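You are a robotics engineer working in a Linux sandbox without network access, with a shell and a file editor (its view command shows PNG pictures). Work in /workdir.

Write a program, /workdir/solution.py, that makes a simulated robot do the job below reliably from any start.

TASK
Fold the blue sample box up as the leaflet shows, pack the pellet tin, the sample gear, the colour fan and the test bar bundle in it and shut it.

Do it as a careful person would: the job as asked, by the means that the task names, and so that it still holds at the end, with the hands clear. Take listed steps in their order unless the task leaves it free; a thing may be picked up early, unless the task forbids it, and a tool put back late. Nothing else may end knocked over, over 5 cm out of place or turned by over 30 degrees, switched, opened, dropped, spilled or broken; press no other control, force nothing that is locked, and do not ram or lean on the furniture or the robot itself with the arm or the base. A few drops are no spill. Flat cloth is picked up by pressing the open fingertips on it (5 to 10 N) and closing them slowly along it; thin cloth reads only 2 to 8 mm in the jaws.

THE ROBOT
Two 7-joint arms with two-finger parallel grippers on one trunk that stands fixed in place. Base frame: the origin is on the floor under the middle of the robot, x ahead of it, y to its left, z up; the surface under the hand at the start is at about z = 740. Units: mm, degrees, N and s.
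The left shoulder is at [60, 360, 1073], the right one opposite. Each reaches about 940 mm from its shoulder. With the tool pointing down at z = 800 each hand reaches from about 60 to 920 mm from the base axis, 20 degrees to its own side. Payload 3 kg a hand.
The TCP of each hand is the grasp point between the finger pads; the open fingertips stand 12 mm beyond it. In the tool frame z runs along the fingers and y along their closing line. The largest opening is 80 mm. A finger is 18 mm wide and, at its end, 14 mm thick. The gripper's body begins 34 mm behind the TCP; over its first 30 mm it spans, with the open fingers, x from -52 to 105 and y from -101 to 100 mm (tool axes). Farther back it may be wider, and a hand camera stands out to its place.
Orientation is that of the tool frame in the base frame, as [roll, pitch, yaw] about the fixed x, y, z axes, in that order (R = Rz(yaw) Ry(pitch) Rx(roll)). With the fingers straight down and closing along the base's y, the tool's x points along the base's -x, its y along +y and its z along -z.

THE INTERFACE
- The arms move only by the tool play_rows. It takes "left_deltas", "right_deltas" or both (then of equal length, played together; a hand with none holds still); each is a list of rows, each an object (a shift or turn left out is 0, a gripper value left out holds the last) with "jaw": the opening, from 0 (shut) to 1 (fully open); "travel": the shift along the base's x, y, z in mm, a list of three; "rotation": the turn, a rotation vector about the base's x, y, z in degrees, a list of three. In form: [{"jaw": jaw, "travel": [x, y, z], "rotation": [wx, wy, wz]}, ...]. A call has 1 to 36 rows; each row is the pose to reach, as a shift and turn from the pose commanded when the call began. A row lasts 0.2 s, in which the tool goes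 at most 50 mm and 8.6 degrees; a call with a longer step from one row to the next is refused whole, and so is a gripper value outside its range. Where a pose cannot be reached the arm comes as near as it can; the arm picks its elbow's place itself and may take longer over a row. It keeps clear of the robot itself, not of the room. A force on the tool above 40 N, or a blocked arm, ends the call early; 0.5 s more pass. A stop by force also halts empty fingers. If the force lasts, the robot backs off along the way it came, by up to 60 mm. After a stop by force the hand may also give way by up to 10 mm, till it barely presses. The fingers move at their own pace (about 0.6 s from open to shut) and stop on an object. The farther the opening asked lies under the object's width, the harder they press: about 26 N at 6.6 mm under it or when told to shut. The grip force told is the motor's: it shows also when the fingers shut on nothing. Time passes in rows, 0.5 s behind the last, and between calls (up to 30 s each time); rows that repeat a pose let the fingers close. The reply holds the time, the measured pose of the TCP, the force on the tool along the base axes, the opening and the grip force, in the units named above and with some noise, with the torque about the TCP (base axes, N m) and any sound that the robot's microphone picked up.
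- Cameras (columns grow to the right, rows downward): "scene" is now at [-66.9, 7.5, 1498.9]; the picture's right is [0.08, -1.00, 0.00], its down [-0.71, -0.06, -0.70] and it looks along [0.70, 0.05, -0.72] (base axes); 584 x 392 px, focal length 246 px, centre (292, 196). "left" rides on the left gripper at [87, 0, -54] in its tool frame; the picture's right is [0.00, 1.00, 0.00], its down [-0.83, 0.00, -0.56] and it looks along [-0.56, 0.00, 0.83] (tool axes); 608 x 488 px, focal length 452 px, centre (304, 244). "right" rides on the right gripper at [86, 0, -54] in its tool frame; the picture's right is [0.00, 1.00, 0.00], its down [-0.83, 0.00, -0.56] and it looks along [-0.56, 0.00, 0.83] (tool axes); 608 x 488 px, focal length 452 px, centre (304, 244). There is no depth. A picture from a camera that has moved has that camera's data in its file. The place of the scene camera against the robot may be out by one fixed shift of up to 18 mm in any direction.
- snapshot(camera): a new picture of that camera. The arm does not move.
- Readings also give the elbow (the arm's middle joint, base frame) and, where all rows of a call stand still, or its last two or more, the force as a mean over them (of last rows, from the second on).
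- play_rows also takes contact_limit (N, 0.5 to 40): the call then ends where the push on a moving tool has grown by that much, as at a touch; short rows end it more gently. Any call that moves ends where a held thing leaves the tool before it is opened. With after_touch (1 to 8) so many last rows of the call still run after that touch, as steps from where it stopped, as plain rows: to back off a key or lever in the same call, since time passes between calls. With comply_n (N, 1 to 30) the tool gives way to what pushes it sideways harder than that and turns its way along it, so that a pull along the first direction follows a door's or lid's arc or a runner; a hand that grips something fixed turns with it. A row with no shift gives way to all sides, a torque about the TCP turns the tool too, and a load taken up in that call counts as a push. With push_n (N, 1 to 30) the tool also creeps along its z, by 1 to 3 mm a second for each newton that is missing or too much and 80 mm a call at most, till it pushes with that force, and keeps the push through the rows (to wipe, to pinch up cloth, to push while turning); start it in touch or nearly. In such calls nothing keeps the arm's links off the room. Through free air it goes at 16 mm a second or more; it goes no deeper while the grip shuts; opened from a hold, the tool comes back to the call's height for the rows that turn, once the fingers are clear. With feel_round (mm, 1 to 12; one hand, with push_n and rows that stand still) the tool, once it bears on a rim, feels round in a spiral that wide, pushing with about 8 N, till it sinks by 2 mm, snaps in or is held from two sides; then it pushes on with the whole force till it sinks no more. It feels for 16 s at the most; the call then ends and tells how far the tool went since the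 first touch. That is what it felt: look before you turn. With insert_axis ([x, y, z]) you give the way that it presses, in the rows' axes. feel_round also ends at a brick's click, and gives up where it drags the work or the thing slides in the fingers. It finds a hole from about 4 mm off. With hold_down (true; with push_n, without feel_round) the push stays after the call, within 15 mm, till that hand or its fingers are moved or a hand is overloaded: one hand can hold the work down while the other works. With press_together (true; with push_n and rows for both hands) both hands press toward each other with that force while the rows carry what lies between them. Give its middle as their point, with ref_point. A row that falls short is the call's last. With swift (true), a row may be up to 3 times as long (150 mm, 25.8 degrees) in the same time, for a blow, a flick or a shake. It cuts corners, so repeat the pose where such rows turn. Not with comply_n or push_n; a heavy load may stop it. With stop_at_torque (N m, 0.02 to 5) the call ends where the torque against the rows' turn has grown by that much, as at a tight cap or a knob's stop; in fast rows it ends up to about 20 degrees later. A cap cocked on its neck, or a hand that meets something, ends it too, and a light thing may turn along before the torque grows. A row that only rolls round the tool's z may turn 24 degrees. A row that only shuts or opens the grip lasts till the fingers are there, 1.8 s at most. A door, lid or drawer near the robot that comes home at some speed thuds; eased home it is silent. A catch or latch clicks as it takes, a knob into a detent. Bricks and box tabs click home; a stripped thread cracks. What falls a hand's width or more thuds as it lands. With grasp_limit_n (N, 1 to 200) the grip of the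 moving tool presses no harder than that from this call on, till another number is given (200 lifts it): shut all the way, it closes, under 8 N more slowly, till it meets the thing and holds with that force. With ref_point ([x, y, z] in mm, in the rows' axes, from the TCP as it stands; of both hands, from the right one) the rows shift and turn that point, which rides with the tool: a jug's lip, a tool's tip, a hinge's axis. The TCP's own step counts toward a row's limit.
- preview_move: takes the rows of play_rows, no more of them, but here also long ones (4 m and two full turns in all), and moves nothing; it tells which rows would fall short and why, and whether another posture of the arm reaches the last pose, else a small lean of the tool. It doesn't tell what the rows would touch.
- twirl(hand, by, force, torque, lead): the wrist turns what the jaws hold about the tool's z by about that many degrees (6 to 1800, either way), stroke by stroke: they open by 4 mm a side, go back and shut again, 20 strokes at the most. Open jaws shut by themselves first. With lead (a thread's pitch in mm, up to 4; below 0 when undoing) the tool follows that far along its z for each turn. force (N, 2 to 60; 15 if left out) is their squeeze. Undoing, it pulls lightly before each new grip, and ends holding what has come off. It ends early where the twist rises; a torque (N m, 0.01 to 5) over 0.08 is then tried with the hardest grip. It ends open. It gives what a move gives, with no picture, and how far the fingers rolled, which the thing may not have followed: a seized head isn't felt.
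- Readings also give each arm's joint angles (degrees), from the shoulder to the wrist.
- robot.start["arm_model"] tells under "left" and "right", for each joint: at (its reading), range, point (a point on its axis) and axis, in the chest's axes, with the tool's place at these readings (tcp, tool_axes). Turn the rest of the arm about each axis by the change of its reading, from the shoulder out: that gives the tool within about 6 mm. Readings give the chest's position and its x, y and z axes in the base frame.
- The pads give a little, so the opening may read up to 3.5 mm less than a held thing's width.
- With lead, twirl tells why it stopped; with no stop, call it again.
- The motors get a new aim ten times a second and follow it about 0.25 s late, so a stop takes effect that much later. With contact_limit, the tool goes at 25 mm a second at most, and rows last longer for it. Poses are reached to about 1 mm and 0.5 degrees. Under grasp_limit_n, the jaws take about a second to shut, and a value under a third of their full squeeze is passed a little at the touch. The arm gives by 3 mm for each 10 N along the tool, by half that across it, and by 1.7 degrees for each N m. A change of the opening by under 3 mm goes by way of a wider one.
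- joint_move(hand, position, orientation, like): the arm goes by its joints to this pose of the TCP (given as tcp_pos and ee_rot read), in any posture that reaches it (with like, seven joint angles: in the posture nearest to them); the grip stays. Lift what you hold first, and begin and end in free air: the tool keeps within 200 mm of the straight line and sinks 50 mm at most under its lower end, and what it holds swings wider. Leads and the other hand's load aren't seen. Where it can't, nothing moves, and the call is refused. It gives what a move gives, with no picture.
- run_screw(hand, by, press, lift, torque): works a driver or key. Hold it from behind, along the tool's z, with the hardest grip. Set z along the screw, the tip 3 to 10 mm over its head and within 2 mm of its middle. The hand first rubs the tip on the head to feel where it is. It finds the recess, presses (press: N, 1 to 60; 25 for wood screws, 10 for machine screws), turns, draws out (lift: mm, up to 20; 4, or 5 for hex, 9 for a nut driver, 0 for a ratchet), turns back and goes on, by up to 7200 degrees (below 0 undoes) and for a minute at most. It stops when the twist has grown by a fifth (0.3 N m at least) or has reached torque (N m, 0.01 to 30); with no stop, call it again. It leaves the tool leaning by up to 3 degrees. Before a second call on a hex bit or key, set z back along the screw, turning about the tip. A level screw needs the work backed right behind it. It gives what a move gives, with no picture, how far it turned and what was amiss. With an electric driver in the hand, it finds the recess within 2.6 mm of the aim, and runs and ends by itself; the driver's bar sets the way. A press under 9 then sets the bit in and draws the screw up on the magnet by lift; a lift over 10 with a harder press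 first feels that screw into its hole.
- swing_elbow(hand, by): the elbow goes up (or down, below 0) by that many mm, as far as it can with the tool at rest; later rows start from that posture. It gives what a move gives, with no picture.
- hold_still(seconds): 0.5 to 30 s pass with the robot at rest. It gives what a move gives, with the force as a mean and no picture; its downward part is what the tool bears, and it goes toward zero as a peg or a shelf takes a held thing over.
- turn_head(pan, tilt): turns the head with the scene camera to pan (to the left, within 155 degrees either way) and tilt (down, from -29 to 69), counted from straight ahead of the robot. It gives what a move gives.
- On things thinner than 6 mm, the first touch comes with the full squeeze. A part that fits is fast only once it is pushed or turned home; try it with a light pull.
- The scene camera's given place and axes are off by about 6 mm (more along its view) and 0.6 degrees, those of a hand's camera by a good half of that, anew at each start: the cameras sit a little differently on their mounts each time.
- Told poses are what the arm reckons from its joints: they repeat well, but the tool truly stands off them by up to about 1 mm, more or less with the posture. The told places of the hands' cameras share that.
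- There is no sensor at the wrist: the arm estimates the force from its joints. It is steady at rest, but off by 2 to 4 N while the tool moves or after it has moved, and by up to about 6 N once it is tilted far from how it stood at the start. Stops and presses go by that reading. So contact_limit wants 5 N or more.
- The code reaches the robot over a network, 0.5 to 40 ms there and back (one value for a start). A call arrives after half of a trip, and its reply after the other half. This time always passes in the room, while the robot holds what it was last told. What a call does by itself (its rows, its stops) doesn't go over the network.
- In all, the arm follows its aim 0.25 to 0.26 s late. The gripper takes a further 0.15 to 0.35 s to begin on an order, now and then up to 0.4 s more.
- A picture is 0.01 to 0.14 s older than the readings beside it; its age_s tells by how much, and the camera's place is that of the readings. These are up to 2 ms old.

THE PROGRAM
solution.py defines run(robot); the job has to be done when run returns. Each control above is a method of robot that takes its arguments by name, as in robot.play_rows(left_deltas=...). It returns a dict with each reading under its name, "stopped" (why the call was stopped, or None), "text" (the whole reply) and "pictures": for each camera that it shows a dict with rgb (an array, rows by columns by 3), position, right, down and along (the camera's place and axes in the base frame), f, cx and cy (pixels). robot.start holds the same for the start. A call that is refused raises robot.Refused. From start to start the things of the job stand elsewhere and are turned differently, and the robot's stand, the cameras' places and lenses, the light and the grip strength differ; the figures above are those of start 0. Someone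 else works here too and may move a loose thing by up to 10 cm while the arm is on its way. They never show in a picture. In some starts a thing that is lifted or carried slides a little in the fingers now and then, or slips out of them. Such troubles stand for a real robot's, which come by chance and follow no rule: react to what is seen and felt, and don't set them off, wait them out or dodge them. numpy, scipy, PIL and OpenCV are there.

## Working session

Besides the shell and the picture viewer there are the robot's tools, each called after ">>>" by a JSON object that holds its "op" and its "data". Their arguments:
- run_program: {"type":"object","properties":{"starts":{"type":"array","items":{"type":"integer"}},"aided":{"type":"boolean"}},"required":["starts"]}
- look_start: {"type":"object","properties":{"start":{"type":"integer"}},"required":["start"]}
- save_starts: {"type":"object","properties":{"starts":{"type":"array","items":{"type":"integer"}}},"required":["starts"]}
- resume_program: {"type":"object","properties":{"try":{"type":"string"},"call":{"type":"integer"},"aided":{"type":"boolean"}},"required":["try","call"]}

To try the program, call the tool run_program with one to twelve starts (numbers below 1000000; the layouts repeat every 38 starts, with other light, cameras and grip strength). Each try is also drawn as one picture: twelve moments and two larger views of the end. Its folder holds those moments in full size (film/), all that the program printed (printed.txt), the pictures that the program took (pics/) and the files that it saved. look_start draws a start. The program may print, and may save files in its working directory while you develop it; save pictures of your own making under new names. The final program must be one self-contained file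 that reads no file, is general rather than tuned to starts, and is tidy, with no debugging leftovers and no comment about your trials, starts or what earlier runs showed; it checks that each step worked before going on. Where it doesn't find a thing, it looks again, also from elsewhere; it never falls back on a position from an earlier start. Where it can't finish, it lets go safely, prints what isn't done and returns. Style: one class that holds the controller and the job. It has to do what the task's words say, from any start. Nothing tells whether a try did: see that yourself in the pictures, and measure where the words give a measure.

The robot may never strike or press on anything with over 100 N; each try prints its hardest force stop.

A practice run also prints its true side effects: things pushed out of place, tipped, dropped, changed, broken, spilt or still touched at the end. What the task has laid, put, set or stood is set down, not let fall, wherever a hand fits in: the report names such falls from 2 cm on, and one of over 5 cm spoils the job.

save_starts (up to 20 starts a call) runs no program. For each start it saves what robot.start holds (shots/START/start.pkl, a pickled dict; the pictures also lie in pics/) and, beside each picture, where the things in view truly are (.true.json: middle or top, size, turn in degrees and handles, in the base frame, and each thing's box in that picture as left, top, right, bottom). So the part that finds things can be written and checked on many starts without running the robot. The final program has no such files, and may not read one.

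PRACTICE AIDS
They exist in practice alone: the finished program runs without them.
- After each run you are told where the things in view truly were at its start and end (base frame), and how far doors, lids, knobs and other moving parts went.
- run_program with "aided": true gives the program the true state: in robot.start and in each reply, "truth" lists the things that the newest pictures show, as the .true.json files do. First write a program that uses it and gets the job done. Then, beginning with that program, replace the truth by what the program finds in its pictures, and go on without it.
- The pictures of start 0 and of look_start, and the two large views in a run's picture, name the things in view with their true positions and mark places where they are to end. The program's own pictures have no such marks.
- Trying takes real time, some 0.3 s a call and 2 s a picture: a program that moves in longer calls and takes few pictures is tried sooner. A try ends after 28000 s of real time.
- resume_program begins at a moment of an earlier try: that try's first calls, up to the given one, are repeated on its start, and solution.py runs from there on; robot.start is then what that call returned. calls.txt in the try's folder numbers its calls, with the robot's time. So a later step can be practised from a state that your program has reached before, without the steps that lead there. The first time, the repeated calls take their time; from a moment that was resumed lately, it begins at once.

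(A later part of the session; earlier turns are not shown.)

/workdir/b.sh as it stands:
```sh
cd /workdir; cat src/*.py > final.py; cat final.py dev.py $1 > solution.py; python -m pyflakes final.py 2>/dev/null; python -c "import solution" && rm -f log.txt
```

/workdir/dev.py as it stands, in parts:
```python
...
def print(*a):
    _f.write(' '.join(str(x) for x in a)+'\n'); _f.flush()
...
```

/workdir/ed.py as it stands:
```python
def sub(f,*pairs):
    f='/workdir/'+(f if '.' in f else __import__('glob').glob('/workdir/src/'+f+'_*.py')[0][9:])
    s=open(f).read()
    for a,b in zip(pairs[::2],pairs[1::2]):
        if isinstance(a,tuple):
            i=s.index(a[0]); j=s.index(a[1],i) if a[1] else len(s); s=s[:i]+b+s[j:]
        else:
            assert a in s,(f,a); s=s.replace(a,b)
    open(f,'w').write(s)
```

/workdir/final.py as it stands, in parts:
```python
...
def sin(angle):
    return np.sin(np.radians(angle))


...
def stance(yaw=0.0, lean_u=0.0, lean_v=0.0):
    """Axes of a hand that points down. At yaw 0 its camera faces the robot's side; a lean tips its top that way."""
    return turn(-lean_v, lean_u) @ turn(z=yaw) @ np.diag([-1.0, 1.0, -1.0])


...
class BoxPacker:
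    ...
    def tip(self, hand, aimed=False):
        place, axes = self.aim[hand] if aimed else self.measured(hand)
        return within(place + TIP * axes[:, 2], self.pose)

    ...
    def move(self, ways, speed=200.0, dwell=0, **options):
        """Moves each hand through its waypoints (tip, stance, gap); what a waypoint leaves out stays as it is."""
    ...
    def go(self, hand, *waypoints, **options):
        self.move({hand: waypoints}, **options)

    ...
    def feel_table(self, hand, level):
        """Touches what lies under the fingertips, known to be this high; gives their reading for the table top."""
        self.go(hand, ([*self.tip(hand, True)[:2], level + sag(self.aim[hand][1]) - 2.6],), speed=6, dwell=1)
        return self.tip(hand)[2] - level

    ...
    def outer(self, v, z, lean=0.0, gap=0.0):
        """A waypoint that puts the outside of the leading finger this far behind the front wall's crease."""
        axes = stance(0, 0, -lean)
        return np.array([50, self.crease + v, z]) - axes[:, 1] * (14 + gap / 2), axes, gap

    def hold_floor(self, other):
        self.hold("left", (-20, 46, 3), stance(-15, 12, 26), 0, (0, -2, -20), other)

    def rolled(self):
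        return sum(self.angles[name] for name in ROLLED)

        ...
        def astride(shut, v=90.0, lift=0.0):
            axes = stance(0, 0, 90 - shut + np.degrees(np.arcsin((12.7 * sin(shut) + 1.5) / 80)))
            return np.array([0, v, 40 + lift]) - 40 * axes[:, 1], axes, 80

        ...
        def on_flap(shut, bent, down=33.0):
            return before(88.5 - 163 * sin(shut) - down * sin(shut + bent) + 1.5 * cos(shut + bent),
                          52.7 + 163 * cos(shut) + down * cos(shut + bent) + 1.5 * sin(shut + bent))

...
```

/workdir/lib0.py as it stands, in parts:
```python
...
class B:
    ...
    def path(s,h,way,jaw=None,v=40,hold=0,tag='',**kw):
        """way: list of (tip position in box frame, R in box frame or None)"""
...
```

View /workdir/pics/m.png

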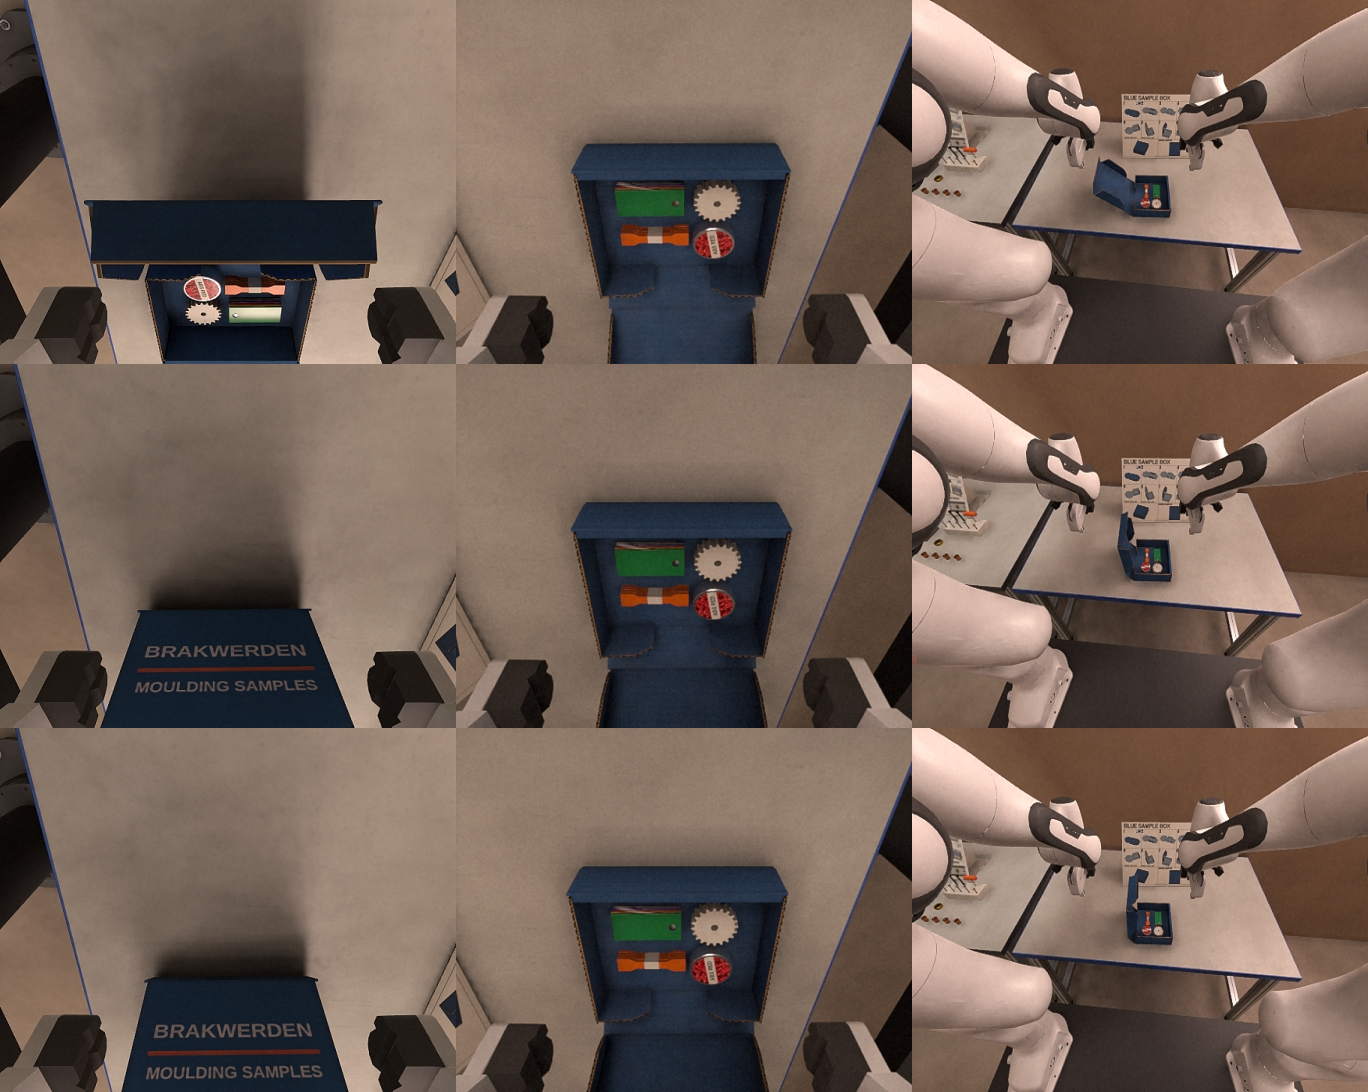

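```bash
cd /workdir && python - <<'E'
for r in ('089_start127','090_start127'):
    L=[l.split() for l in open(f'runs/{r}/calls.txt')]
    out=[];prev=0
    for i,l in enumerate(L):
        if l[3]=='snapshot' and L[i-1][3]!='snapshot': out.append(f"{l[0]}@{float(l[1]):.0f}({i-prev})"); prev=i
    print(r,' '.join(out))
E
grep -E "^LOOK|^PICK|^PUT|^SURV" runs/090_start127/log.txt | cut -c1-60
```

```text
089_start127 3@4(2) 9@14(6) 13@25(4) 15@27(2) 17@29(2) 25@39(8) 28@44(3) 30@46(2) 32@48(2) 40@58(8) 44@67(4) 56@95(12) 73@127(17) 90@173(17) 109@224(19) 125@271(16) 141@318(16) 159@356(18) 179@403(20) 194@440(15) 206@474(12) 227@521(21) 246@567(19) 267@608(21) 285@651(18) 290@660(5) 292@663(2) 294@665(2) 300@678(6) 305@687(5) 307@690(2) 309@692(2) 317@709(8) 319@713(2) 324@722(5) 326@725(2) 328@727(2) 336@743(8) 338@747(2) 343@757(5) 345@759(2) 347@761(2) 356@783(9) 359@791(3) 364@801(5) 366@804(2) 368@806(2) 377@824(9) 381@833(4) 408@905(27)
090_start127 3@4(2) 9@15(6) 13@25(4) 15@27(2) 17@29(2) 25@39(8) 28@44(3) 30@46(2) 32@48(2) 40@58(8) 44@67(4) 56@94(12) 76@148(20) 95@198(19) 112@246(17) 128@294(16) 146@333(18) 163@371(17) 183@415(20) 198@451(15) 210@486(12) 230@533(20) 249@578(19) 270@620(21) 287@664(17) 292@672(5) 294@675(2) 296@677(2) 304@693(8) 306@698(2) 311@706(5) 313@709(2) 315@713(2) 317@716(2) 319@720(2) 327@736(8) 329@740(2) 334@750(5) 336@752(2) 338@754(2) 347@775(9) 350@783(3) 355@793(5) 357@795(2) 359@798(2) 368@816(9) 371@824(3) 398@895(27)
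SURVEY 608.6,19.8,31.0 box -0.7,-0.9,-0.3 q0.91 table 430,-6
PICK left g33.1 lean0 20 colour fan 212,391 true 213,392,8
PUT 25 colour fan 231,462 true 231,461,8
PICK left g9.9 lean0 35 test bar bundle 181,292 true 179,292
PUT 40 test bar bundle 290,354 true 289,354,8
LOOK 46 67s 608.4,20.0,31.0 box -0.5,-1.2,-0.3 q0.92
LOOK 58 94s 555.6,14.5,3.7 box -0.0,-1.4,-0.2 q0.88
LOOK 78 147s near side near front ear near back ear 556.6,14
LOOK 97 198s far side far front ear far back ear 554.8,15.8,
LOOK 114 246s far front ear near front ear 555.2,15.9,4.5 bo
LOOK 130 294s far back ear near back ear 555.1,16.1,4.5 box 
LOOK 148 333s front wall 555.5,17.2,4.7 box -0.1,-0.3,-0.3 q
LOOK 165 371s front wall 556.6,18.9,5.4 box -0.3,-0.9,-0.3 q
LOOK 185 415s front wall 559.8,19.0,5.4 box -0.2,-1.0,-0.3 q
LOOK 200 451s back wall 559.0,21.7,5.9 box -0.0,-1.7,-0.5 q0
LOOK 212 486s back wall 559.5,20.8,5.9 box -0.3,-0.7,-0.3 q0
LOOK 232 533s near wing 559.5,21.1,5.8 box -0.3,-1.0,-0.2 q0
LOOK 251 578s far wing 558.9,24.0,6.4 box -0.3,-2.0,-0.3 q0.
LOOK 272 620s flap 559.3,23.7,6.4 box -0.4,-1.8,-0.3 q0.88 N
LOOK 289 664s back wall 561.5,21.7,4.7 box -0.3,-1.7,-0.3 q0
PICK right g46.4 lean0 299 pellet tin -67,-398 true -69,-399
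PUT 304 pellet tin -38,29 true -40,27,12
LOOK 308 698s 558.7,21.8,4.6 box -0.2,-1.9,-0.2 q0.88 NS=93/
PICK right g46.1 lean0 322 sample gear 200,-334 true 199,-33
PUT 327 sample gear -39,-27 true -40,-28,11
LOOK 331 740s 556.3,20.8,4.2 box -0.3,-1.8,-0.3 q0.88 NS=93/
PICK left g33.3 lean0 341 colour fan 50,511 true 50,512,8
PUT 347 colour fan 30,-27 true 31,-28,11
LOOK 352 783s 556.4,20.8,4.2 box -0.4,-1.9,-0.3 q0.87 NS=93/
PICK left g9.9 lean0 362 test bar bundle 152,443 true 150,44
PUT 368 test bar bundle 30,25 true 30,25,11
LOOK 373 824s 556.3,20.8,4.2 box -0.4,-1.9,-0.3 q0.87 NS=93/
LOOK 400 895s lid 556.3,22.4,4.3  q0.97 NS=93/90 FS=94/90 NF
```

```bash
cd /workdir && sed -n 56,92p runs/089_start127/calls.txt | tr '\n' ';'; echo; sed -n '/^LOOK 58 /,/^LOOK 78/p' runs/090_start127/log.txt | cut -c1-150; grep -h -A1 -E 'r\[-6.*NS=1[45]' runs/08[458]*/log.txt runs/090*/log.txt | grep held | cut -c1-40 | tr '\n' ';'
```

```text
56 94.6 s snapshot;57 94.6 s snapshot;58 94.7 s snapshot;59 100.8 s play_rows;60 102.7 s play_rows;61 103.7 s play_rows;62 105.6 s play_rows;63 106.7 s play_rows;64 107.9 s play_rows;65 109.0 s play_rows;66 109.9 s play_rows;67 111.7 s play_rows;68 113.4 s play_rows;69 115.5 s play_rows;70 118.2 s play_rows;71 124.0 s play_rows;72 127.0 s joint_move;73 127.0 s snapshot;74 127.1 s snapshot;75 127.1 s snapshot;76 128.1 s snapshot;77 128.2 s snapshot;78 128.2 s snapshot;79 136.2 s play_rows;80 138.1 s play_rows;81 139.1 s play_rows;82 140.4 s play_rows;83 142.5 s play_rows;84 147.1 s play_rows;85 162.6 s hold_still;86 164.8 s play_rows;87 165.9 s play_rows;88 171.6 s play_rows;89 173.2 s joint_move;90 173.3 s snapshot;91 173.3 s snapshot;92 173.3 s snapshot;
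LOOK 58 94s 555.6,14.5,3.7 box -0.0,-1.4,-0.2 q0.88
    59 101s l[38.3,9.8,11.5]F[-0,0,-1]g80 r[-139.6,-10.1,7.3]F[2,-1,-0]g0 box -0.1,-1.3,-0.2
    60 102s l[38.4,10.6,6.6]F[-3,2,18]g80 box -0.1,-1.3,-0.2
    61 104s l[38.4,10.6,6.4]F[3,-1,24]g80 box -0.1,-1.3,-0.2
    62 105s r[-139.5,-10.2,3.1]F[-0,-4,5]g0 box -0.1,-1.3,-0.2
  table 0.1
    63 106s r[-158.0,-9.4,6.0]F[3,-0,-1]g0 box -0.1,-1.3,-0.2
    64 108s r[-155.4,-9.7,1.9]F[3,-2,1]g0 box -0.3,-1.3,-0.1
    65 109s r[-151.6,-9.5,1.1]F[-6,-2,0]g0 box -0.3,-1.3,-0.1
  edge -0.4 box -0.3,-1.3,-0.1
    66 110s r[-151.5,-9.6,1.1]F[-12,-3,0]g0 box -0.1,-1.3,-0.2
    67 112s r[-145.7,-9.3,23.8]F[-13,-5,2]g0 box 0.6,-0.8,-0.2 NS=26
    68 113s r[-157.0,-42.2,2.9]F[1,-2,-1]g0 box 0.6,-0.8,-0.2 NS=6
    69 116s r[-146.2,-41.7,15.5]F[-10,-6,-0]g0 box 0.9,-0.8,-0.2 NS=24
    70 120s r[-65.2,-42.1,20.5]F[-16,-9,19]g0 box 1.0,-0.8,-0.1 NS=149 NFE=-32 NBE=-32
    held 6,2,21 -8,-6,12 NS=154 NFE=-52 NBE=-58
    72 138s r[-113.3,-42.0,78.1]F[2,-1,2]g0 box 0.9,-0.7,-0.0 NS=92 NFE=-28
    73 139s l[39.0,11.3,7.3]F[-2,1,-1]g80 box 0.9,-0.7,-0.1
    74 145s l[0.3,290.3,230.0]F[1,-1,-2]g80 r[-0.1,-150.1,229.7]F[1,-3,-1]g80 box 0.9,-0.7,-0.1
   joint_move right [55.5, 8.2, -32.1, 123.7, 5.5, 49.6, -73.4] [-6.5, 8.3, 31.1, 123.4, -6.0, 50.1, -65.2]
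LOOK 78 147s near side near front ear near back ear 556.6,14.6,3.9 box -0.1,-0.7,-0.3 q0.86 NS=96/92 NFE=-28/-28 NBE=-31/-32
    held 7,-0,25 -6,-4,12 NS=154 NFE=-53;    held 5,0,26 -10,0,16 NS=155 NFE=-53 ;    held 7,-0,20 -9,-2,15 NS=154 NFE=-53;    held 10,-1,22 -6,-2,11 NS=154 NFE=-5;    held 7,-1,24 -8,-3,13 NS=154 NFE=-52;    held 5,1,25 -7,-3,15 NS=154 NFE=-52 ;    held 6,0,25 -8,-0,14 NS=155 NFE=-53 ;    held 5,0,24 -7,-0,12 NS=154 NFE=-53 ;    held 7,-1,23 -9,-1,12 NS=154 NFE=-52;    held 6,-0,25 -9,-1,11 NS=154 NFE=-52;    held 7,-2,24 -9,-1,9 NS=154 NFE=-53 ;    held 6,-2,26 -5,-0,13 NS=154 NFE=-52;    held 6,0,23 -8,-3,14 NS=154 NFE=-52 ;    held 4,2,28 -4,-4,12 NS=154 NFE=-53 ;    held 8,-1,20 -7,-1,12 NS=154 NFE=-53;    held 5,-1,26 -9,-3,12 NS=154 NFE=-53;    held 7,-0,24 -7,-2,14 NS=155 NFE=-53;    held 8,-2,23 -11,-5,14 NS=154 NFE=-5;    held 10,1,21 -9,-2,12 NS=154 NFE=-52;    held 7,-3,24 -8,-1,13 NS=154 NFE=-52;    held 7,1,24 -6,-1,14 NS=155 NFE=-53 ;    held 8,-1,22 -9,-2,11 NS=155 NFE=-53;    held 6,-0,26 -8,-3,11 NS=154 NFE=-53;    held 8,-2,20 -8,-2,10 NS=154 NFE=-53;    held 8,4,27 -7,-5,10 NS=154 NFE=-53 ;    held 4,-2,26 -9,-4,14 NS=155 NFE=-53;    held 8,-0,20 -6,-1,13 NS=154 NFE=-53;    held 6,-1,21 -5,-2,12 NS=154 NFE=-53;    held 8,2,24 -9,-3,13 NS=155 NFE=-53 ;    held 6,-0,23 -7,-5,14 NS=154 NFE=-52;    held 7,0,25 -5,-6,12 NS=154 NFE=-53 ;    held 3,-0,24 -8,-0,16 NS=155 NFE=-53;    held 7,-1,28 -8,-4,13 NS=154 NFE=-52;    held 5,-1,28 -9,-3,15 NS=155 NFE=-53;    held 6,2,21 -8,-6,12 NS=154 NFE=-52 ;    held 4,1,24 -7,-2,12 NS=154 NFE=-52 ;    held 6,-1,25 -11,-6,14 NS=155 NFE=-5;
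```

```bash
cd /workdir && for d in runs/08[458]* runs/090*; do echo -n "$(grep '^  table' $d/log.txt | awk '{printf "%s ",$2}') $(grep -c '^LOOK.*front wall' $d/log.txt) | "; done | fold -w 200; echo; sed -n '/^LOOK 142/,/^LOOK 178/p' runs/090_start162/log.txt | cut -c1-170
```

```text
3.9 0.1 0.1 0.6 0.2 0.1 0.2 0.4 0.3  3 | 0.4 0.3 0.5 0.4 0.1 0.0 -0.2 0.4 0.6  3 | 3.1 0.0 -0.3 0.0 0.2 -0.4 -0.1 0.1 -0.1 -0.2  2 | 0.0 -0.2 -0.2 -0.1 0.0 -0.1 -0.1 0.0  2 | 0.0 0.4 0.1 0.1 0.6 0.4 0
.0 -0.1  2 | 3.6 0.9 -0.9 0.2 1.1 0.1 0.1 0.1  3 | 2.6 0.3 0.6 0.1 0.4 0.0 0.0 0.2  2 | 0.1 0.5 0.3 0.0 0.3 0.5 0.1 0.1  2 | 0.0 0.3 -0.2 0.2 0.2 -0.3 0.1 0.1  2 | 0.4 0.2 0.0 0.2 0.3 0.2 0.1 0.5 0.2 
0.0 0.0  3 | 0.1 0.1 0.0 0.0 0.0 -0.2 0.2 0.1 -0.1 0.1  2 | 0.0 0.3 0.3 0.1 0.4 0.3 0.2 0.1  2 | 0.1 2.6 0.2 0.2 0.2 0.0 0.1 0.1  2 | 0.2 0.0 0.0 -0.1 0.1 0.0 0.2 0.0  2 | 0.3 0.2 0.1 0.3 0.4 0.2 0.3 
0.4  2 | 0.2 0.5 0.3 0.1 0.5 0.7 0.2 0.2  2 | 0.4 0.9 0.7 0.2 0.9 0.8 0.4 0.2  2 | 0.2 0.9 0.2 -0.2 0.6 0.6 0.0 -0.1  2 | 0.1 -0.1 0.0 0.2 -0.1 0.0 0.1 0.1  2 | 0.5 0.3 0.3 0.4 0.5 0.3 0.6 0.4  2 | 0.
3 0.3 0.5 0.1 0.2 0.4 0.2 0.0  2 | 0.3 0.9 1.1 0.2 0.9 0.7 0.2 0.3  2 | -0.1 0.0 0.1 -0.3 0.3 0.0 -0.2 -0.2  2 | 0.5 1.8 0.3 0.7 0.7 0.6 0.4 0.4  2 | 0.0 -0.9 -0.6 -0.5 -0.4 -0.8 -0.2 -0.1  2 | 0.2 0.
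2 0.5 0.0 0.4 0.3 0.2 0.2  2 | -0.4 2.9 0.4 -0.6 0.6 -0.2 -0.3 -0.2  2 | 0.2 1.0 -0.3 0.3 0.4 0.1 -0.7 0.5 0.3  2 | 0.4 0.4 0.3 0.2 0.6 0.4 0.3 0.5  4 | 1.5 0.8 0.5 0.4 0.9 0.6 0.5 0.2  2 | 0.4 0.5 0.
1 0.5 0.4 0.3 0.5 0.3  2 | 1.3 0.1 0.0 0.2 0.1 0.0 0.4 0.5 0.1 0.2  2 | 2.5 -0.9 -0.8 0.2 -0.6 -0.4 -1.2 0.1 -0.1  3 | 3.5 0.0 0.1 -0.1 0.0 -0.1 0.1 -0.1  2 | -0.4 1.1 0.1 0.2 0.1 0.0 -0.2 0.2 -0.1  3
 | 0.2 0.4 0.2 -0.3 0.2 0.2 -0.3 -0.2  2 | 0.2 0.6 0.2 0.3 0.4 0.3 -0.2 0.1 0.3  4 | 
LOOK 142 317s front wall 511.8,18.5,4.2 box -0.9,-3.5,-0.4 q0.82 NS=89/85 FS=90/85 NFE=92/94 FFE=96/94 NBE=89/92 FBE=95/92
    143 323s l[-19.8,46.2,15.2]F[-1,-1,0]g0 r[49.9,-216.4,6.9]F[-0,-2,-0]g0 box -0.7,-3.6,-0.5
    144 325s l[-19.8,45.5,8.4]F[2,-4,11]g0 box -0.7,-3.6,-0.5
    145 326s l[-19.6,45.7,7.3]F[-1,-3,22]g0 box -0.7,-3.6,-0.5
    146 328s r[49.7,-216.5,0.4]F[-1,-2,8]g0 box -0.7,-3.6,-0.5
  table 0.4
    147 330s r[50.2,-216.5,1.8]F[-1,-1,1]g0 box -0.7,-3.6,-0.5
    148 331s r[51.1,-212.6,1.2]F[2,-15,2]g0 box -0.7,-2.6,-0.1
  edge -3.6 box -0.7,-2.6,-0.1
    149 332s r[51.2,-212.7,1.1]F[2,-12,1]g0 box -0.6,-2.5,-0.1
    150 335s r[49.1,-168.3,71.6]F[-0,-3,0]g0 box -0.8,-2.2,-0.2 FW=5 WT=5
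    151 339s r[50.1,-83.6,69.6]F[-2,-2,0]g0 box -0.8,-2.2,-0.2
    152 340s r[49.0,-185.9,101.4]F[0,-0,-2]g0 box -0.8,-2.2,-0.2
    153 345s r[49.7,-83.4,69.6]F[0,-3,-0]g0 box -0.8,-2.2,-0.2
    154 347s r[49.9,-186.6,101.8]F[2,-3,-3]g0 box -0.8,-2.2,-0.2
    155 348s l[-19.8,47.1,9.2]F[-1,-1,4]g0 box -0.8,-2.2,-0.2
    156 353s l[0.3,289.9,230.2]F[-0,-0,-1]g80 r[-0.2,-149.6,230.0]F[0,0,-1]g80 box -0.7,-2.4,-0.2
   joint_move right [-59.2, 24.1, 88.2, 130.0, -30.6, 53.1, -46.2] [-6.3, 1.3, 32.7, 131.4, -0.8, 47.3, -67.6]
LOOK 160 356s front wall 511.8,20.2,4.3 box -0.8,-4.0,-0.4 q0.84 NS=88/85 FS=90/85 NFE=92/94 FFE=96/94 NBE=89/92 FBE=95/92 FW=7/5 WT=0/5
    161 362s l[-20.2,46.1,15.0]F[-0,-0,-1]g0 r[49.9,-219.7,7.6]F[-1,-1,-1]g0 box -0.9,-3.9,-0.3
    162 364s l[-20.0,46.1,8.3]F[-1,-3,13]g0 box -0.9,-3.9,-0.3
    163 365s l[-20.3,46.2,7.3]F[-1,-3,23]g0 box -0.9,-3.9,-0.3
    164 368s r[50.0,-220.2,0.3]F[-1,-2,6]g0 box -0.9,-3.9,-0.3
  table 0.3
    165 369s r[49.7,-220.3,0.4]F[0,0,1]g0 box -0.9,-3.9,-0.3
    166 370s r[50.6,-212.9,2.1]F[0,-8,-0]g0 box -0.8,-3.9,-0.3
  edge -0.2 box -0.8,-3.9,-0.3
    167 371s r[51.1,-212.1,1.6]F[-0,-8,1]g0 box -0.5,-3.4,-0.2
    168 374s r[50.3,-168.8,73.3]F[1,-5,-0]g0 box -0.5,-3.4,-0.1 FW=39 WT=17 IW=7
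    169 378s r[51.4,-85.6,70.2]F[1,-8,-2]g0 box -0.2,-3.1,0.0 NFE=105 FFE=107 FW=91 WT=23 IW=10
    170 379s r[50.5,-186.0,102.4]F[0,-2,-0]g0 box -0.1,-3.1,0.1 NFE=94 FFE=94 FW=46 WT=9 IW=1
    171 384s r[50.4,-83.7,71.4]F[0,-3,2]g0 box 0.1,-2.4,0.4 WT=87 IW=10
    172 386s r[50.5,-187.1,102.7]F[0,0,0]g0 box 0.0,-2.4,0.4 WT=45 IW=3
    173 387s l[-19.6,47.1,9.0]F[-3,-1,5]g0 box 0.0,-2.4,0.4
    174 393s l[-0.4,289.7,229.8]F[1,-1,-1]g80 r[1.0,-149.9,230.0]F[1,-1,-1]g80 box 0.1,-2.3,0.3
   joint_move right [-56.8, 16.5, 84.8, 130.0, -21.3, 50.6, -52.5] [-2.7, 1.8, 29.1, 130.7, -1.1, 47.8, -67.1]
LOOK 178 395s front wall 513.2,21.4,5.1 box -1.5,-3.4,-0.5 q0.84 NS=88/85 FS=90/85 NFE=92/94 FFE=96/94 NBE=89/92 FBE=95/92 FW=47/46 WT=40/45 IW=0/3
```

```bash
cd /workdir && python - <<'E'
from ed import sub
sub('h', '''        outer = self.outer
        self.hold_floor(outer(-116, 7))
        table = self.feel_table("right", 0) + 0.3
        self.go("right", outer(-116, table + 0.6), speed=12, dwell=1)
        if self.rolled() < 10:
''', '''        outer, flat, table = self.outer, self.rolled() < 10, 1.0
        self.hold_floor(outer(-70 if flat else -116, 9))
        if flat:
            table = self.feel_table("right", 3) + 0.5
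            self.go("right", outer(-70, 8), outer(-116, 6), speed=60)
        self.go("right", outer(-116, table + 0.6), speed=12, dwell=1)
        if flat:
''',
'''np.linspace(loose, 100, 5)[1:]], speed=15)
        self.move({"left": [astride(79)], "right": [on_flap(76, 98, 30)]}, speed=15)
        self.go("left", astride(84), speed=15)
        self.go("right", ([0, -125, 75],), speed=60)
''', '''np.linspace(loose, 106, 5)[1:]], speed=15)
        self.move({"left": [astride(78), astride(81)], "right": [on_flap(76, 105, 27), on_flap(76, 98, 30)]}, speed=15)
        self.go("left", astride(84), speed=15)
        self.go("right", ([0, -125, 75],), speed=60)
        if self.tip("left")[2] > self.tip("left", True)[2] + 6:
            raise RuntimeError("the lid doesn't go down")
''')
E
./b.sh; awk 'length>120' final.py | wc -l; python - <<'E'
import sys; sys.path.insert(0,'/workdir')
from final import *
for shut in (72,78,79,81,84):
    axes = stance(0, 0, 90 - shut + np.degrees(np.arcsin((12.7 * sin(shut) + 1.5) / 80)))
    print(shut,np.array([0, 90, 40]) - 40 * axes[:, 1])
E
```

```text
0
72 [ 0.         54.60769202 58.63825463]
78 [ 0.         52.91847258 54.99867742]
79 [ 0.         52.67041265 54.37017425]
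81 [ 0.         52.20442125 53.09558043]
84 [ 0.         51.58310463 51.14190962]
```

>>> {"op": "run_program", "data": {"starts": [135,162,124,133,141,142,143,144], "aided": true}}

```text
start 135: the program ran to its end; ended at 900 s after 407 calls; force stops 0; side effects: none; picture: runs/091_start135/film.png
truly, at the start (base frame, mm): blue sample box middle [562.0, -94.0, 741.0], turned 28.0 degrees; pellet tin middle [476.0, -402.0, 749.0], turned -136.0 degrees; blue sample box inside top [561.0, -93.0, 743.0], turned 28.0 degrees; sample gear middle [480.0, -319.0, 748.0], turned 135.0 degrees; colour fan middle [503.0, 292.0, 748.0], turned -116.0 degrees; test bar bundle middle [513.0, 375.0, 748.0], turned -163.0 degrees; blue sample box left front ear middle [510.0, -248.0, 741.0], turned to -0.0 degrees (shut 90.0, open 0.0); blue sample box front wall middle [614.0, -194.0, 741.0], turned to -0.0 degrees (shut 90.0, open 0.0); blue sample box wall top middle [627.0, -220.0, 741.0], turned to -0.0 degrees (shut 90.0, open 0.0); blue sample box left side middle [458.0, -149.0, 741.0], turned to 0.0 degrees (shut 90.0, open 0.0); blue sample box inner wall middle [640.0, -245.0, 741.0], turned to 0.0 degrees (shut 90.0, open 0.0); blue sample box right lid wing middle [553.0, 152.0, 741.0], turned to 0.0 degrees (shut 90.0, open 0.0); blue sample box lid middle [460.0, 100.0, 741.0], turned to 0.0 degrees (shut 90.0, open 0.0); blue sample box right front ear middle [717.0, -140.0, 741.0], turned to -0.0 degrees (shut 90.0, open 0.0); blue sample box left back ear middle [406.0, -50.0, 741.0], turned to 0.0 degrees (shut 90.0, open 0.0); blue sample box back wall middle [510.0, 5.0, 741.0], turned to -0.0 degrees (shut 90.0, open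 0.0)
truly, at the end (base frame, mm): blue sample box inside top [509.0, 9.0, 743.0], turned 2.0 degrees
truly, parts that move: blue sample box left front ear turns from 90 (shut) to 0 (open) degrees: -0 at the start, -53.3 to 156.9 on the way, 89.6 at the end; blue sample box front wall turns from 90 (shut) to 0 (open) degrees: -0 at the start, -0 to 90.5 on the way, 89.4 at the end; blue sample box wall top turns from 90 (shut) to 0 (open) degrees: -0 at the start, -0.1 to 98.9 on the way, 88.6 at the end; blue sample box left side turns from 90 (shut) to 0 (open) degrees: 0 at the start, 0 to 154.4 on the way, 89.7 at the end; blue sample box inner wall turns from 90 (shut) to 0 (open) degrees: 0 at the start, 0 to 112.4 on the way, 90.6 at the end; blue sample box right lid wing turns from 90 (shut) to 0 (open) degrees: 0 at the start, 0 to 161.3 on the way, 95.6 at the end; blue sample box lid turns from 90 (shut) to 0 (open) degrees: 0 at the start, -2.5 to 94.6 on the way, 94.6 at the end; blue sample box right front ear turns from 90 (shut) to 0 (open) degrees: -0 at the start, -53.7 to 155.6 on the way, 89.6 at the end

start 162: the program ran to its end; ended at 919 s after 415 calls; force stops 0; side effects: none; picture: runs/091_start162/film.png
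truly, at the start (base frame, mm): blue sample box middle [583.0, 98.0, 741.0], turned -14.0 degrees; pellet tin middle [485.0, -325.0, 749.0], turned 6.0 degrees; blue sample box inside top [583.0, 100.0, 743.0], turned -14.0 degrees; sample gear middle [624.0, -180.0, 748.0], turned -3.0 degrees; colour fan middle [647.0, 529.0, 748.0], turned 80.0 degrees; test bar bundle middle [457.0, 423.0, 748.0], turned 100.0 degrees; blue sample box left lid wing middle [534.0, 340.0, 741.0], turned to 0.0 degrees (shut 90.0, open 0.0); blue sample box lid middle [637.0, 311.0, 741.0], turned to 0.0 degrees (shut 90.0, open 0.0); blue sample box lid flap middle [662.0, 410.0, 741.0], turned to 0.0 degrees (shut 90.0, open 0.0); blue sample box left back ear middle [497.0, 236.0, 741.0], turned to 0.0 degrees (shut 90.0, open 0.0); blue sample box back wall middle [610.0, 207.0, 741.0], turned to -0.0 degrees (shut 90.0, open 0.0); blue sample box right lid wing middle [741.0, 288.0, 741.0], turned to 0.0 degrees (shut 90.0, open 0.0); blue sample box left front ear middle [442.0, 18.0, 741.0], turned to -0.0 degrees (shut 90.0, open 0.0); blue sample box inner wall middle [541.0, -66.0, 741.0], turned to -0.0 degrees (shut 90.0, open 0.0); blue sample box right back ear middle [724.0, 178.0, 741.0], turned to 0.0 degrees (shut 90.0, open 0.0); blue sample box wall top middle [548.0, -38.0, 741.0], turned to -0.0 degrees (shut 90.0, open 0.0)
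truly, at the end (base frame, mm): blue sample box inside top [508.0, 26.0, 743.0], turned 4.0 degrees
truly, parts that move: blue sample box left lid wing turns from 90 (shut) to 0 (open) degrees: 0 at the start, -0.1 to 163.6 on the way, 97.4 at the end; blue sample box lid turns from 90 (shut) to 0 (open) degrees: 0 at the start, -2.5 to 94.5 on the way, 94.5 at the end; blue sample box lid flap turns from 90 (shut) to 0 (open) degrees: 0 at the start, -0.9 to 104.2 on the way, 85.2 at the end; blue sample box left back ear turns from 90 (shut) to 0 (open) degrees: 0 at the start, -59 to 155.1 on the way, 90.7 at the end; blue sample box back wall turns from 90 (shut) to 0 (open) degrees: -0 at the start, -0.8 to 90.5 on the way, 87.8 at the end; blue sample box right lid wing turns from 90 (shut) to 0 (open) degrees: 0 at the start, -0.1 to 161.6 on the way, 95.8 at the end; blue sample box left front ear turns from 90 (shut) to 0 (open) degrees: -0 at the start, -53 to 158.9 on the way, 89.6 at the end; blue sample box inner wall turns from 90 (shut) to 0 (open) degrees: -0 at the start, -1.6 to 110 on the way, 90.5 at the end

start 124: the program ran to its end; ended at 933 s after 430 calls; force stops 0; side effects: none; picture: runs/091_start124/film.png
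truly, at the start (base frame, mm): blue sample box middle [583.0, 99.0, 741.0], turned -14.0 degrees; pellet tin middle [485.0, -324.0, 749.0], turned 6.0 degrees; blue sample box inside top [583.0, 100.0, 743.0], turned -14.0 degrees; sample gear middle [624.0, -179.0, 748.0], turned -3.0 degrees; colour fan middle [647.0, 529.0, 748.0], turned 80.0 degrees; test bar bundle middle [457.0, 423.0, 748.0], turned 100.0 degrees; blue sample box inner wall middle [541.0, -66.0, 741.0], turned to -0.0 degrees (shut 90.0, open 0.0); blue sample box wall top middle [548.0, -38.0, 741.0], turned to -0.0 degrees (shut 90.0, open 0.0); blue sample box front wall middle [555.0, -10.0, 741.0], turned to -0.0 degrees (shut 90.0, open 0.0); blue sample box left lid wing middle [534.0, 341.0, 741.0], turned to 0.0 degrees (shut 90.0, open 0.0); blue sample box lid middle [637.0, 311.0, 741.0], turned to 0.0 degrees (shut 90.0, open 0.0); blue sample box right front ear middle [669.0, -39.0, 741.0], turned to -0.0 degrees (shut 90.0, open 0.0); blue sample box left back ear middle [497.0, 236.0, 741.0], turned to 0.0 degrees (shut 90.0, open 0.0); blue sample box lid flap middle [662.0, 411.0, 741.0], turned to 0.0 degrees (shut 90.0, open 0.0); blue sample box back wall middle [610.0, 208.0, 741.0], turned to -0.0 degrees (shut 90.0, open 0.0); blue sample box left front ear middle [442.0, 18.0, 741.0], turned to -0.0 degrees (shut 90.0, open 0.0)
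truly, at the end (base frame, mm): blue sample box inside top [513.0, 14.0, 743.0], turned 2.0 degrees
truly, parts that move: blue sample box inner wall turns from 90 (shut) to 0 (open) degrees: -0 at the start, -0 to 107.8 on the way, 89.5 at the end; blue sample box wall top turns from 90 (shut) to 0 (open) degrees: -0 at the start, -0.1 to 99.2 on the way, 89.7 at the end; blue sample box front wall turns from 90 (shut) to 0 (open) degrees: -0 at the start, -0 to 90.6 on the way, 89.4 at the end; blue sample box left lid wing turns from 90 (shut) to 0 (open) degrees: 0 at the start, 0 to 163.7 on the way, 97.2 at the end; blue sample box lid turns from 90 (shut) to 0 (open) degrees: 0 at the start, -2.5 to 94.6 on the way, 94.6 at the end; blue sample box right front ear turns from 90 (shut) to 0 (open) degrees: -0 at the start, -53.3 to 155.6 on the way, 89.6 at the end; blue sample box left back ear turns from 90 (shut) to 0 (open) degrees: 0 at the start, -58 to 158.2 on the way, 89.5 at the end; blue sample box lid flap turns from 90 (shut) to 0 (open) degrees: 0 at the start, -0.5 to 103.9 on the way, 85.1 at the end

start 133: the program ran to its end; ended at 876 s after 394 calls; force stops 0; side effects: none; picture: runs/091_start133/film.png
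truly, at the start (base frame, mm): blue sample box middle [498.0, -16.0, 741.0], turned 29.0 degrees; pellet tin middle [466.0, -301.0, 749.0], turned 75.0 degrees; blue sample box inside top [497.0, -15.0, 743.0], turned 29.0 degrees; sample gear middle [524.0, -432.0, 748.0], turned 174.0 degrees; colour fan middle [500.0, 355.0, 748.0], turned -42.0 degrees; test bar bundle middle [637.0, 304.0, 748.0], turned 119.0 degrees; blue sample box inner wall middle [580.0, -165.0, 741.0], turned to 0.0 degrees (shut 90.0, open 0.0); blue sample box wall top middle [566.0, -140.0, 741.0], turned to -0.0 degrees (shut 90.0, open 0.0); blue sample box right back ear middle [546.0, 138.0, 741.0], turned to 0.0 degrees (shut 90.0, open 0.0); blue sample box front wall middle [552.0, -114.0, 741.0], turned to -0.0 degrees (shut 90.0, open 0.0); blue sample box left front ear middle [450.0, -171.0, 741.0], turned to -0.0 degrees (shut 90.0, open 0.0); blue sample box right lid wing middle [484.0, 230.0, 741.0], turned to 0.0 degrees (shut 90.0, open 0.0); blue sample box back wall middle [444.0, 82.0, 741.0], turned to -0.0 degrees (shut 90.0, open 0.0); blue sample box right side middle [600.0, 41.0, 741.0], turned to 0.0 degrees (shut 90.0, open 0.0); blue sample box lid middle [392.0, 176.0, 741.0], turned to 0.0 degrees (shut 90.0, open 0.0); blue sample box right front ear middle [655.0, -58.0, 741.0], turned to -0.0 degrees (shut 90.0, open 0.0)
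truly, at the end (base frame, mm): blue sample box middle [454.0, 8.0, 741.0], turned 4.0 degrees
truly, parts that move: blue sample box inner wall turns from 90 (shut) to 0 (open) degrees: 0 at the start, 0 to 107.5 on the way, 89.9 at the end; blue sample box wall top turns from 90 (shut) to 0 (open) degrees: -0 at the start, -0.1 to 98.7 on the way, 89.3 at the end; blue sample box right back ear turns from 90 (shut) to 0 (open) degrees: 0 at the start, -54.3 to 160.1 on the way, 89.5 at the end; blue sample box front wall turns from 90 (shut) to 0 (open) degrees: -0 at the start, -0 to 90.5 on the way, 89.4 at the end; blue sample box left front ear turns from 90 (shut) to 0 (open) degrees: -0 at the start, -51.7 to 157.6 on the way, 89.6 at the end; blue sample box right lid wing turns from 90 (shut) to 0 (open) degrees: 0 at the start, 0 to 162.9 on the way, 97 at the end; blue sample box back wall turns from 90 (shut) to 0 (open) degrees: -0 at the start, -0.3 to 90.6 on the way, 87.7 at the end; blue sample box right side turns from 90 (shut) to 0 (open) degrees: 0 at the start, 0 to 154.4 on the way, 90.4 at the end

start 141: the program ran to its end; ended at 908 s after 421 calls; force stops 0; side effects: none; picture: runs/091_start141/film.png
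truly, at the start (base frame, mm): blue sample box middle [688.0, -108.0, 741.0], turned -4.0 degrees; pellet tin middle [679.0, -382.0, 749.0], turned -69.0 degrees; blue sample box inside top [688.0, -106.0, 743.0], turned -4.0 degrees; sample gear middle [796.0, -342.0, 748.0], turned -24.0 degrees; colour fan middle [802.0, 377.0, 748.0], turned -95.0 degrees; test bar bundle middle [837.0, 264.0, 748.0], turned -94.0 degrees; blue sample box inner wall middle [677.0, -277.0, 741.0], turned to -0.0 degrees (shut 90.0, open 0.0); blue sample box left lid wing middle [596.0, 121.0, 741.0], turned to 0.0 degrees (shut 90.0, open 0.0); blue sample box wall top middle [679.0, -249.0, 741.0], turned to -0.0 degrees (shut 90.0, open 0.0); blue sample box left front ear middle [564.0, -212.0, 741.0], turned to -0.0 degrees (shut 90.0, open 0.0); blue sample box lid flap middle [710.0, 213.0, 741.0], turned to 0.0 degrees (shut 90.0, open 0.0); blue sample box front wall middle [681.0, -220.0, 741.0], turned to -0.0 degrees (shut 90.0, open 0.0); blue sample box lid middle [703.0, 111.0, 741.0], turned to 0.0 degrees (shut 90.0, open 0.0); blue sample box left side middle [571.0, -100.0, 741.0], turned to 0.0 degrees (shut 90.0, open 0.0); blue sample box left back ear middle [579.0, 11.0, 741.0], turned to 0.0 degrees (shut 90.0, open 0.0); blue sample box right front ear middle [797.0, -228.0, 741.0], turned to -0.0 degrees (shut 90.0, open 0.0)
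truly, at the end (base frame, mm): blue sample box middle [598.0, 10.0, 741.0], turned 2.0 degrees
truly, parts that move: blue sample box inner wall turns from 90 (shut) to 0 (open) degrees: -0 at the start, -0 to 110.1 on the way, 91.5 at the end; blue sample box left lid wing turns from 90 (shut) to 0 (open) degrees: 0 at the start, -0.3 to 161.3 on the way, 95.9 at the end; blue sample box wall top turns from 90 (shut) to 0 (open) degrees: -0 at the start, -0.1 to 98 on the way, 87.7 at the end; blue sample box left front ear turns from 90 (shut) to 0 (open) degrees: -0 at the start, -52.9 to 157.5 on the way, 89.6 at the end; blue sample box lid flap turns from 90 (shut) to 0 (open) degrees: 0 at the start, -0.3 to 104.7 on the way, 85.1 at the end; blue sample box front wall turns from 90 (shut) to 0 (open) degrees: -0 at the start, -0 to 90.5 on the way, 89.4 at the end; blue sample box lid turns from 90 (shut) to 0 (open) degrees: 0 at the start, -2.5 to 94.6 on the way, 94.6 at the end; blue sample box left side turns from 90 (shut) to 0 (open) degrees: 0 at the start, -0.1 to 154.1 on the way, 89.6 at the end

start 142: the program ran to its end; ended at 877 s after 392 calls; force stops 0; side effects: none; picture: runs/091_start142/film.png
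truly, at the start (base frame, mm): blue sample box middle [528.0, -14.0, 741.0], turned -5.0 degrees; pellet tin middle [521.0, -314.0, 749.0], turned 5.0 degrees; blue sample box inside top [528.0, -12.0, 743.0], turned -5.0 degrees; sample gear middle [728.0, -138.0, 748.0], turned -20.0 degrees; colour fan middle [431.0, 408.0, 748.0], turned -123.0 degrees; test bar bundle middle [593.0, 422.0, 748.0], turned -51.0 degrees; blue sample box lid flap middle [556.0, 306.0, 741.0], turned to 0.0 degrees (shut 90.0, open 0.0); blue sample box lid middle [547.0, 204.0, 741.0], turned to 0.0 degrees (shut 90.0, open 0.0); blue sample box right lid wing middle [654.0, 198.0, 741.0], turned to 0.0 degrees (shut 90.0, open 0.0); leaflet middle [836.0, 185.0, 873.0], turned -87.0 degrees; blue sample box wall top middle [516.0, -155.0, 741.0], turned to -0.0 degrees (shut 90.0, open 0.0); blue sample box front wall middle [518.0, -126.0, 741.0], turned to -0.0 degrees (shut 90.0, open 0.0); blue sample box inner wall middle [513.0, -183.0, 741.0], turned to -0.0 degrees (shut 90.0, open 0.0); blue sample box right front ear middle [635.0, -136.0, 741.0], turned to -0.0 degrees (shut 90.0, open 0.0); blue sample box left lid wing middle [441.0, 217.0, 741.0], turned to 0.0 degrees (shut 90.0, open 0.0); blue sample box back wall middle [538.0, 98.0, 741.0], turned to -0.0 degrees (shut 90.0, open 0.0)
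truly, at the end (base frame, mm): 
truly, parts that move: blue sample box lid flap turns from 90 (shut) to 0 (open) degrees: 0 at the start, -0.2 to 103.6 on the way, 85.4 at the end; blue sample box lid turns from 90 (shut) to 0 (open) degrees: 0 at the start, -2.5 to 94.4 on the way, 94.4 at the end; blue sample box right lid wing turns from 90 (shut) to 0 (open) degrees: 0 at the start, -0.1 to 161.7 on the way, 96.2 at the end; blue sample box wall top turns from 90 (shut) to 0 (open) degrees: -0 at the start, -0.1 to 98.9 on the way, 88.1 at the end; blue sample box front wall turns from 90 (shut) to 0 (open) degrees: -0 at the start, -0 to 90.5 on the way, 89.4 at the end; blue sample box inner wall turns from 90 (shut) to 0 (open) degrees: -0 at the start, -0 to 109.3 on the way, 91.1 at the end; blue sample box right front ear turns from 90 (shut) to 0 (open) degrees: -0 at the start, -56.5 to 159.2 on the way, 89.6 at the end; blue sample box left lid wing turns from 90 (shut) to 0 (open) degrees: 0 at the start, 0 to 162.3 on the way, 96.6 at the end

start 143: the program ran to its end; ended at 901 s after 418 calls; force stops 0; side effects: none; picture: runs/091_start143/film.png
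truly, at the start (base frame, mm): blue sample box middle [663.0, 106.0, 741.0], turned -6.0 degrees; pellet tin middle [558.0, -281.0, 749.0], turned -65.0 degrees; blue sample box inside top [663.0, 108.0, 743.0], turned -6.0 degrees; sample gear middle [732.0, -174.0, 748.0], turned -147.0 degrees; colour fan middle [495.0, 438.0, 748.0], turned 93.0 degrees; test bar bundle middle [869.0, 430.0, 748.0], turned 93.0 degrees; blue sample box left lid wing middle [579.0, 338.0, 741.0], turned to 0.0 degrees (shut 90.0, open 0.0); blue sample box left back ear middle [558.0, 229.0, 741.0], turned to 0.0 degrees (shut 90.0, open 0.0); blue sample box lid middle [685.0, 324.0, 741.0], turned to 0.0 degrees (shut 90.0, open 0.0); blue sample box back wall middle [675.0, 218.0, 741.0], turned to -0.0 degrees (shut 90.0, open 0.0); blue sample box left side middle [547.0, 118.0, 741.0], turned to 0.0 degrees (shut 90.0, open 0.0); blue sample box lid flap middle [696.0, 426.0, 741.0], turned to 0.0 degrees (shut 90.0, open 0.0); blue sample box inner wall middle [646.0, -63.0, 741.0], turned to -0.0 degrees (shut 90.0, open 0.0); blue sample box right lid wing middle [792.0, 317.0, 741.0], turned to 0.0 degrees (shut 90.0, open 0.0); blue sample box right back ear middle [791.0, 205.0, 741.0], turned to 0.0 degrees (shut 90.0, open 0.0); blue sample box wall top middle [649.0, -35.0, 741.0], turned to -0.0 degrees (shut 90.0, open 0.0)
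truly, at the end (base frame, mm): 
truly, parts that move: blue sample box left lid wing turns from 90 (shut) to 0 (open) degrees: 0 at the start, -0.2 to 163.9 on the way, 97.4 at the end; blue sample box left back ear turns from 90 (shut) to 0 (open) degrees: 0 at the start, -57.3 to 160.6 on the way, 89.6 at the end; blue sample box lid turns from 90 (shut) to 0 (open) degrees: 0 at the start, -2.5 to 94.6 on the way, 94.6 at the end; blue sample box back wall turns from 90 (shut) to 0 (open) degrees: -0 at the start, -0.2 to 90.6 on the way, 87.7 at the end; blue sample box left side turns from 90 (shut) to 0 (open) degrees: 0 at the start, -0.1 to 154.3 on the way, 89.6 at the end; blue sample box lid flap turns from 90 (shut) to 0 (open) degrees: 0 at the start, -0.2 to 104.9 on the way, 85.1 at the end; blue sample box inner wall turns from 90 (shut) to 0 (open) degrees: -0 at the start, -0 to 108.1 on the way, 90.4 at the end; blue sample box right lid wing turns from 90 (shut) to 0 (open) degrees: 0 at the start, 0 to 162 on the way, 96.3 at the end

start 144: the program ran to its end; ended at 887 s after 402 calls; force stops 0; side effects: none; picture: runs/091_start144/film.png
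truly, at the start (base frame, mm): blue sample box middle [572.0, -90.0, 741.0], turned -9.0 degrees; pellet tin middle [516.0, -336.0, 749.0], turned -167.0 degrees; blue sample box inside top [572.0, -88.0, 743.0], turned -9.0 degrees; sample gear middle [432.0, -472.0, 748.0], turned 121.0 degrees; colour fan middle [408.0, 228.0, 748.0], turned -98.0 degrees; test bar bundle middle [568.0, 374.0, 748.0], turned 26.0 degrees; blue sample box lid flap middle [620.0, 228.0, 741.0], turned to 0.0 degrees (shut 90.0, open 0.0); blue sample box lid middle [605.0, 127.0, 741.0], turned to 0.0 degrees (shut 90.0, open 0.0); blue sample box left lid wing middle [500.0, 146.0, 741.0], turned to 0.0 degrees (shut 90.0, open 0.0); blue sample box right lid wing middle [711.0, 114.0, 741.0], turned to 0.0 degrees (shut 90.0, open 0.0); blue sample box back wall middle [589.0, 21.0, 741.0], turned to -0.0 degrees (shut 90.0, open 0.0); blue sample box inner wall middle [547.0, -257.0, 741.0], turned to -0.0 degrees (shut 90.0, open 0.0); blue sample box wall top middle [551.0, -229.0, 741.0], turned to -0.0 degrees (shut 90.0, open 0.0); blue sample box front wall middle [555.0, -201.0, 741.0], turned to -0.0 degrees (shut 90.0, open 0.0); blue sample box left back ear middle [473.0, 38.0, 741.0], turned to 0.0 degrees (shut 90.0, open 0.0); blue sample box right back ear middle [704.0, 3.0, 741.0], turned to 0.0 degrees (shut 90.0, open 0.0)
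truly, at the end (base frame, mm): blue sample box middle [500.0, 3.0, 741.0], turned 2.0 degrees; blue sample box inside top [500.0, 5.0, 743.0], turned 2.0 degrees
truly, parts that move: blue sample box lid flap turns from 90 (shut) to 0 (open) degrees: 0 at the start, -0.6 to 104.2 on the way, 85.2 at the end; blue sample box lid turns from 90 (shut) to 0 (open) degrees: 0 at the start, -2.5 to 94.4 on the way, 94.4 at the end; blue sample box left lid wing turns from 90 (shut) to 0 (open) degrees: 0 at the start, -0.1 to 164 on the way, 97.5 at the end; blue sample box right lid wing turns from 90 (shut) to 0 (open) degrees: 0 at the start, -0.1 to 161.9 on the way, 96.4 at the end; blue sample box back wall turns from 90 (shut) to 0 (open) degrees: -0 at the start, -0.3 to 90.6 on the way, 87.7 at the end; blue sample box inner wall turns from 90 (shut) to 0 (open) degrees: -0 at the start, -0 to 109 on the way, 89.9 at the end; blue sample box wall top turns from 90 (shut) to 0 (open) degrees: -0 at the start, -0.1 to 99 on the way, 89.4 at the end; blue sample box front wall turns from 90 (shut) to 0 (open) degrees: -0 at the start, -0 to 90.5 on the way, 89.4 at the end
```

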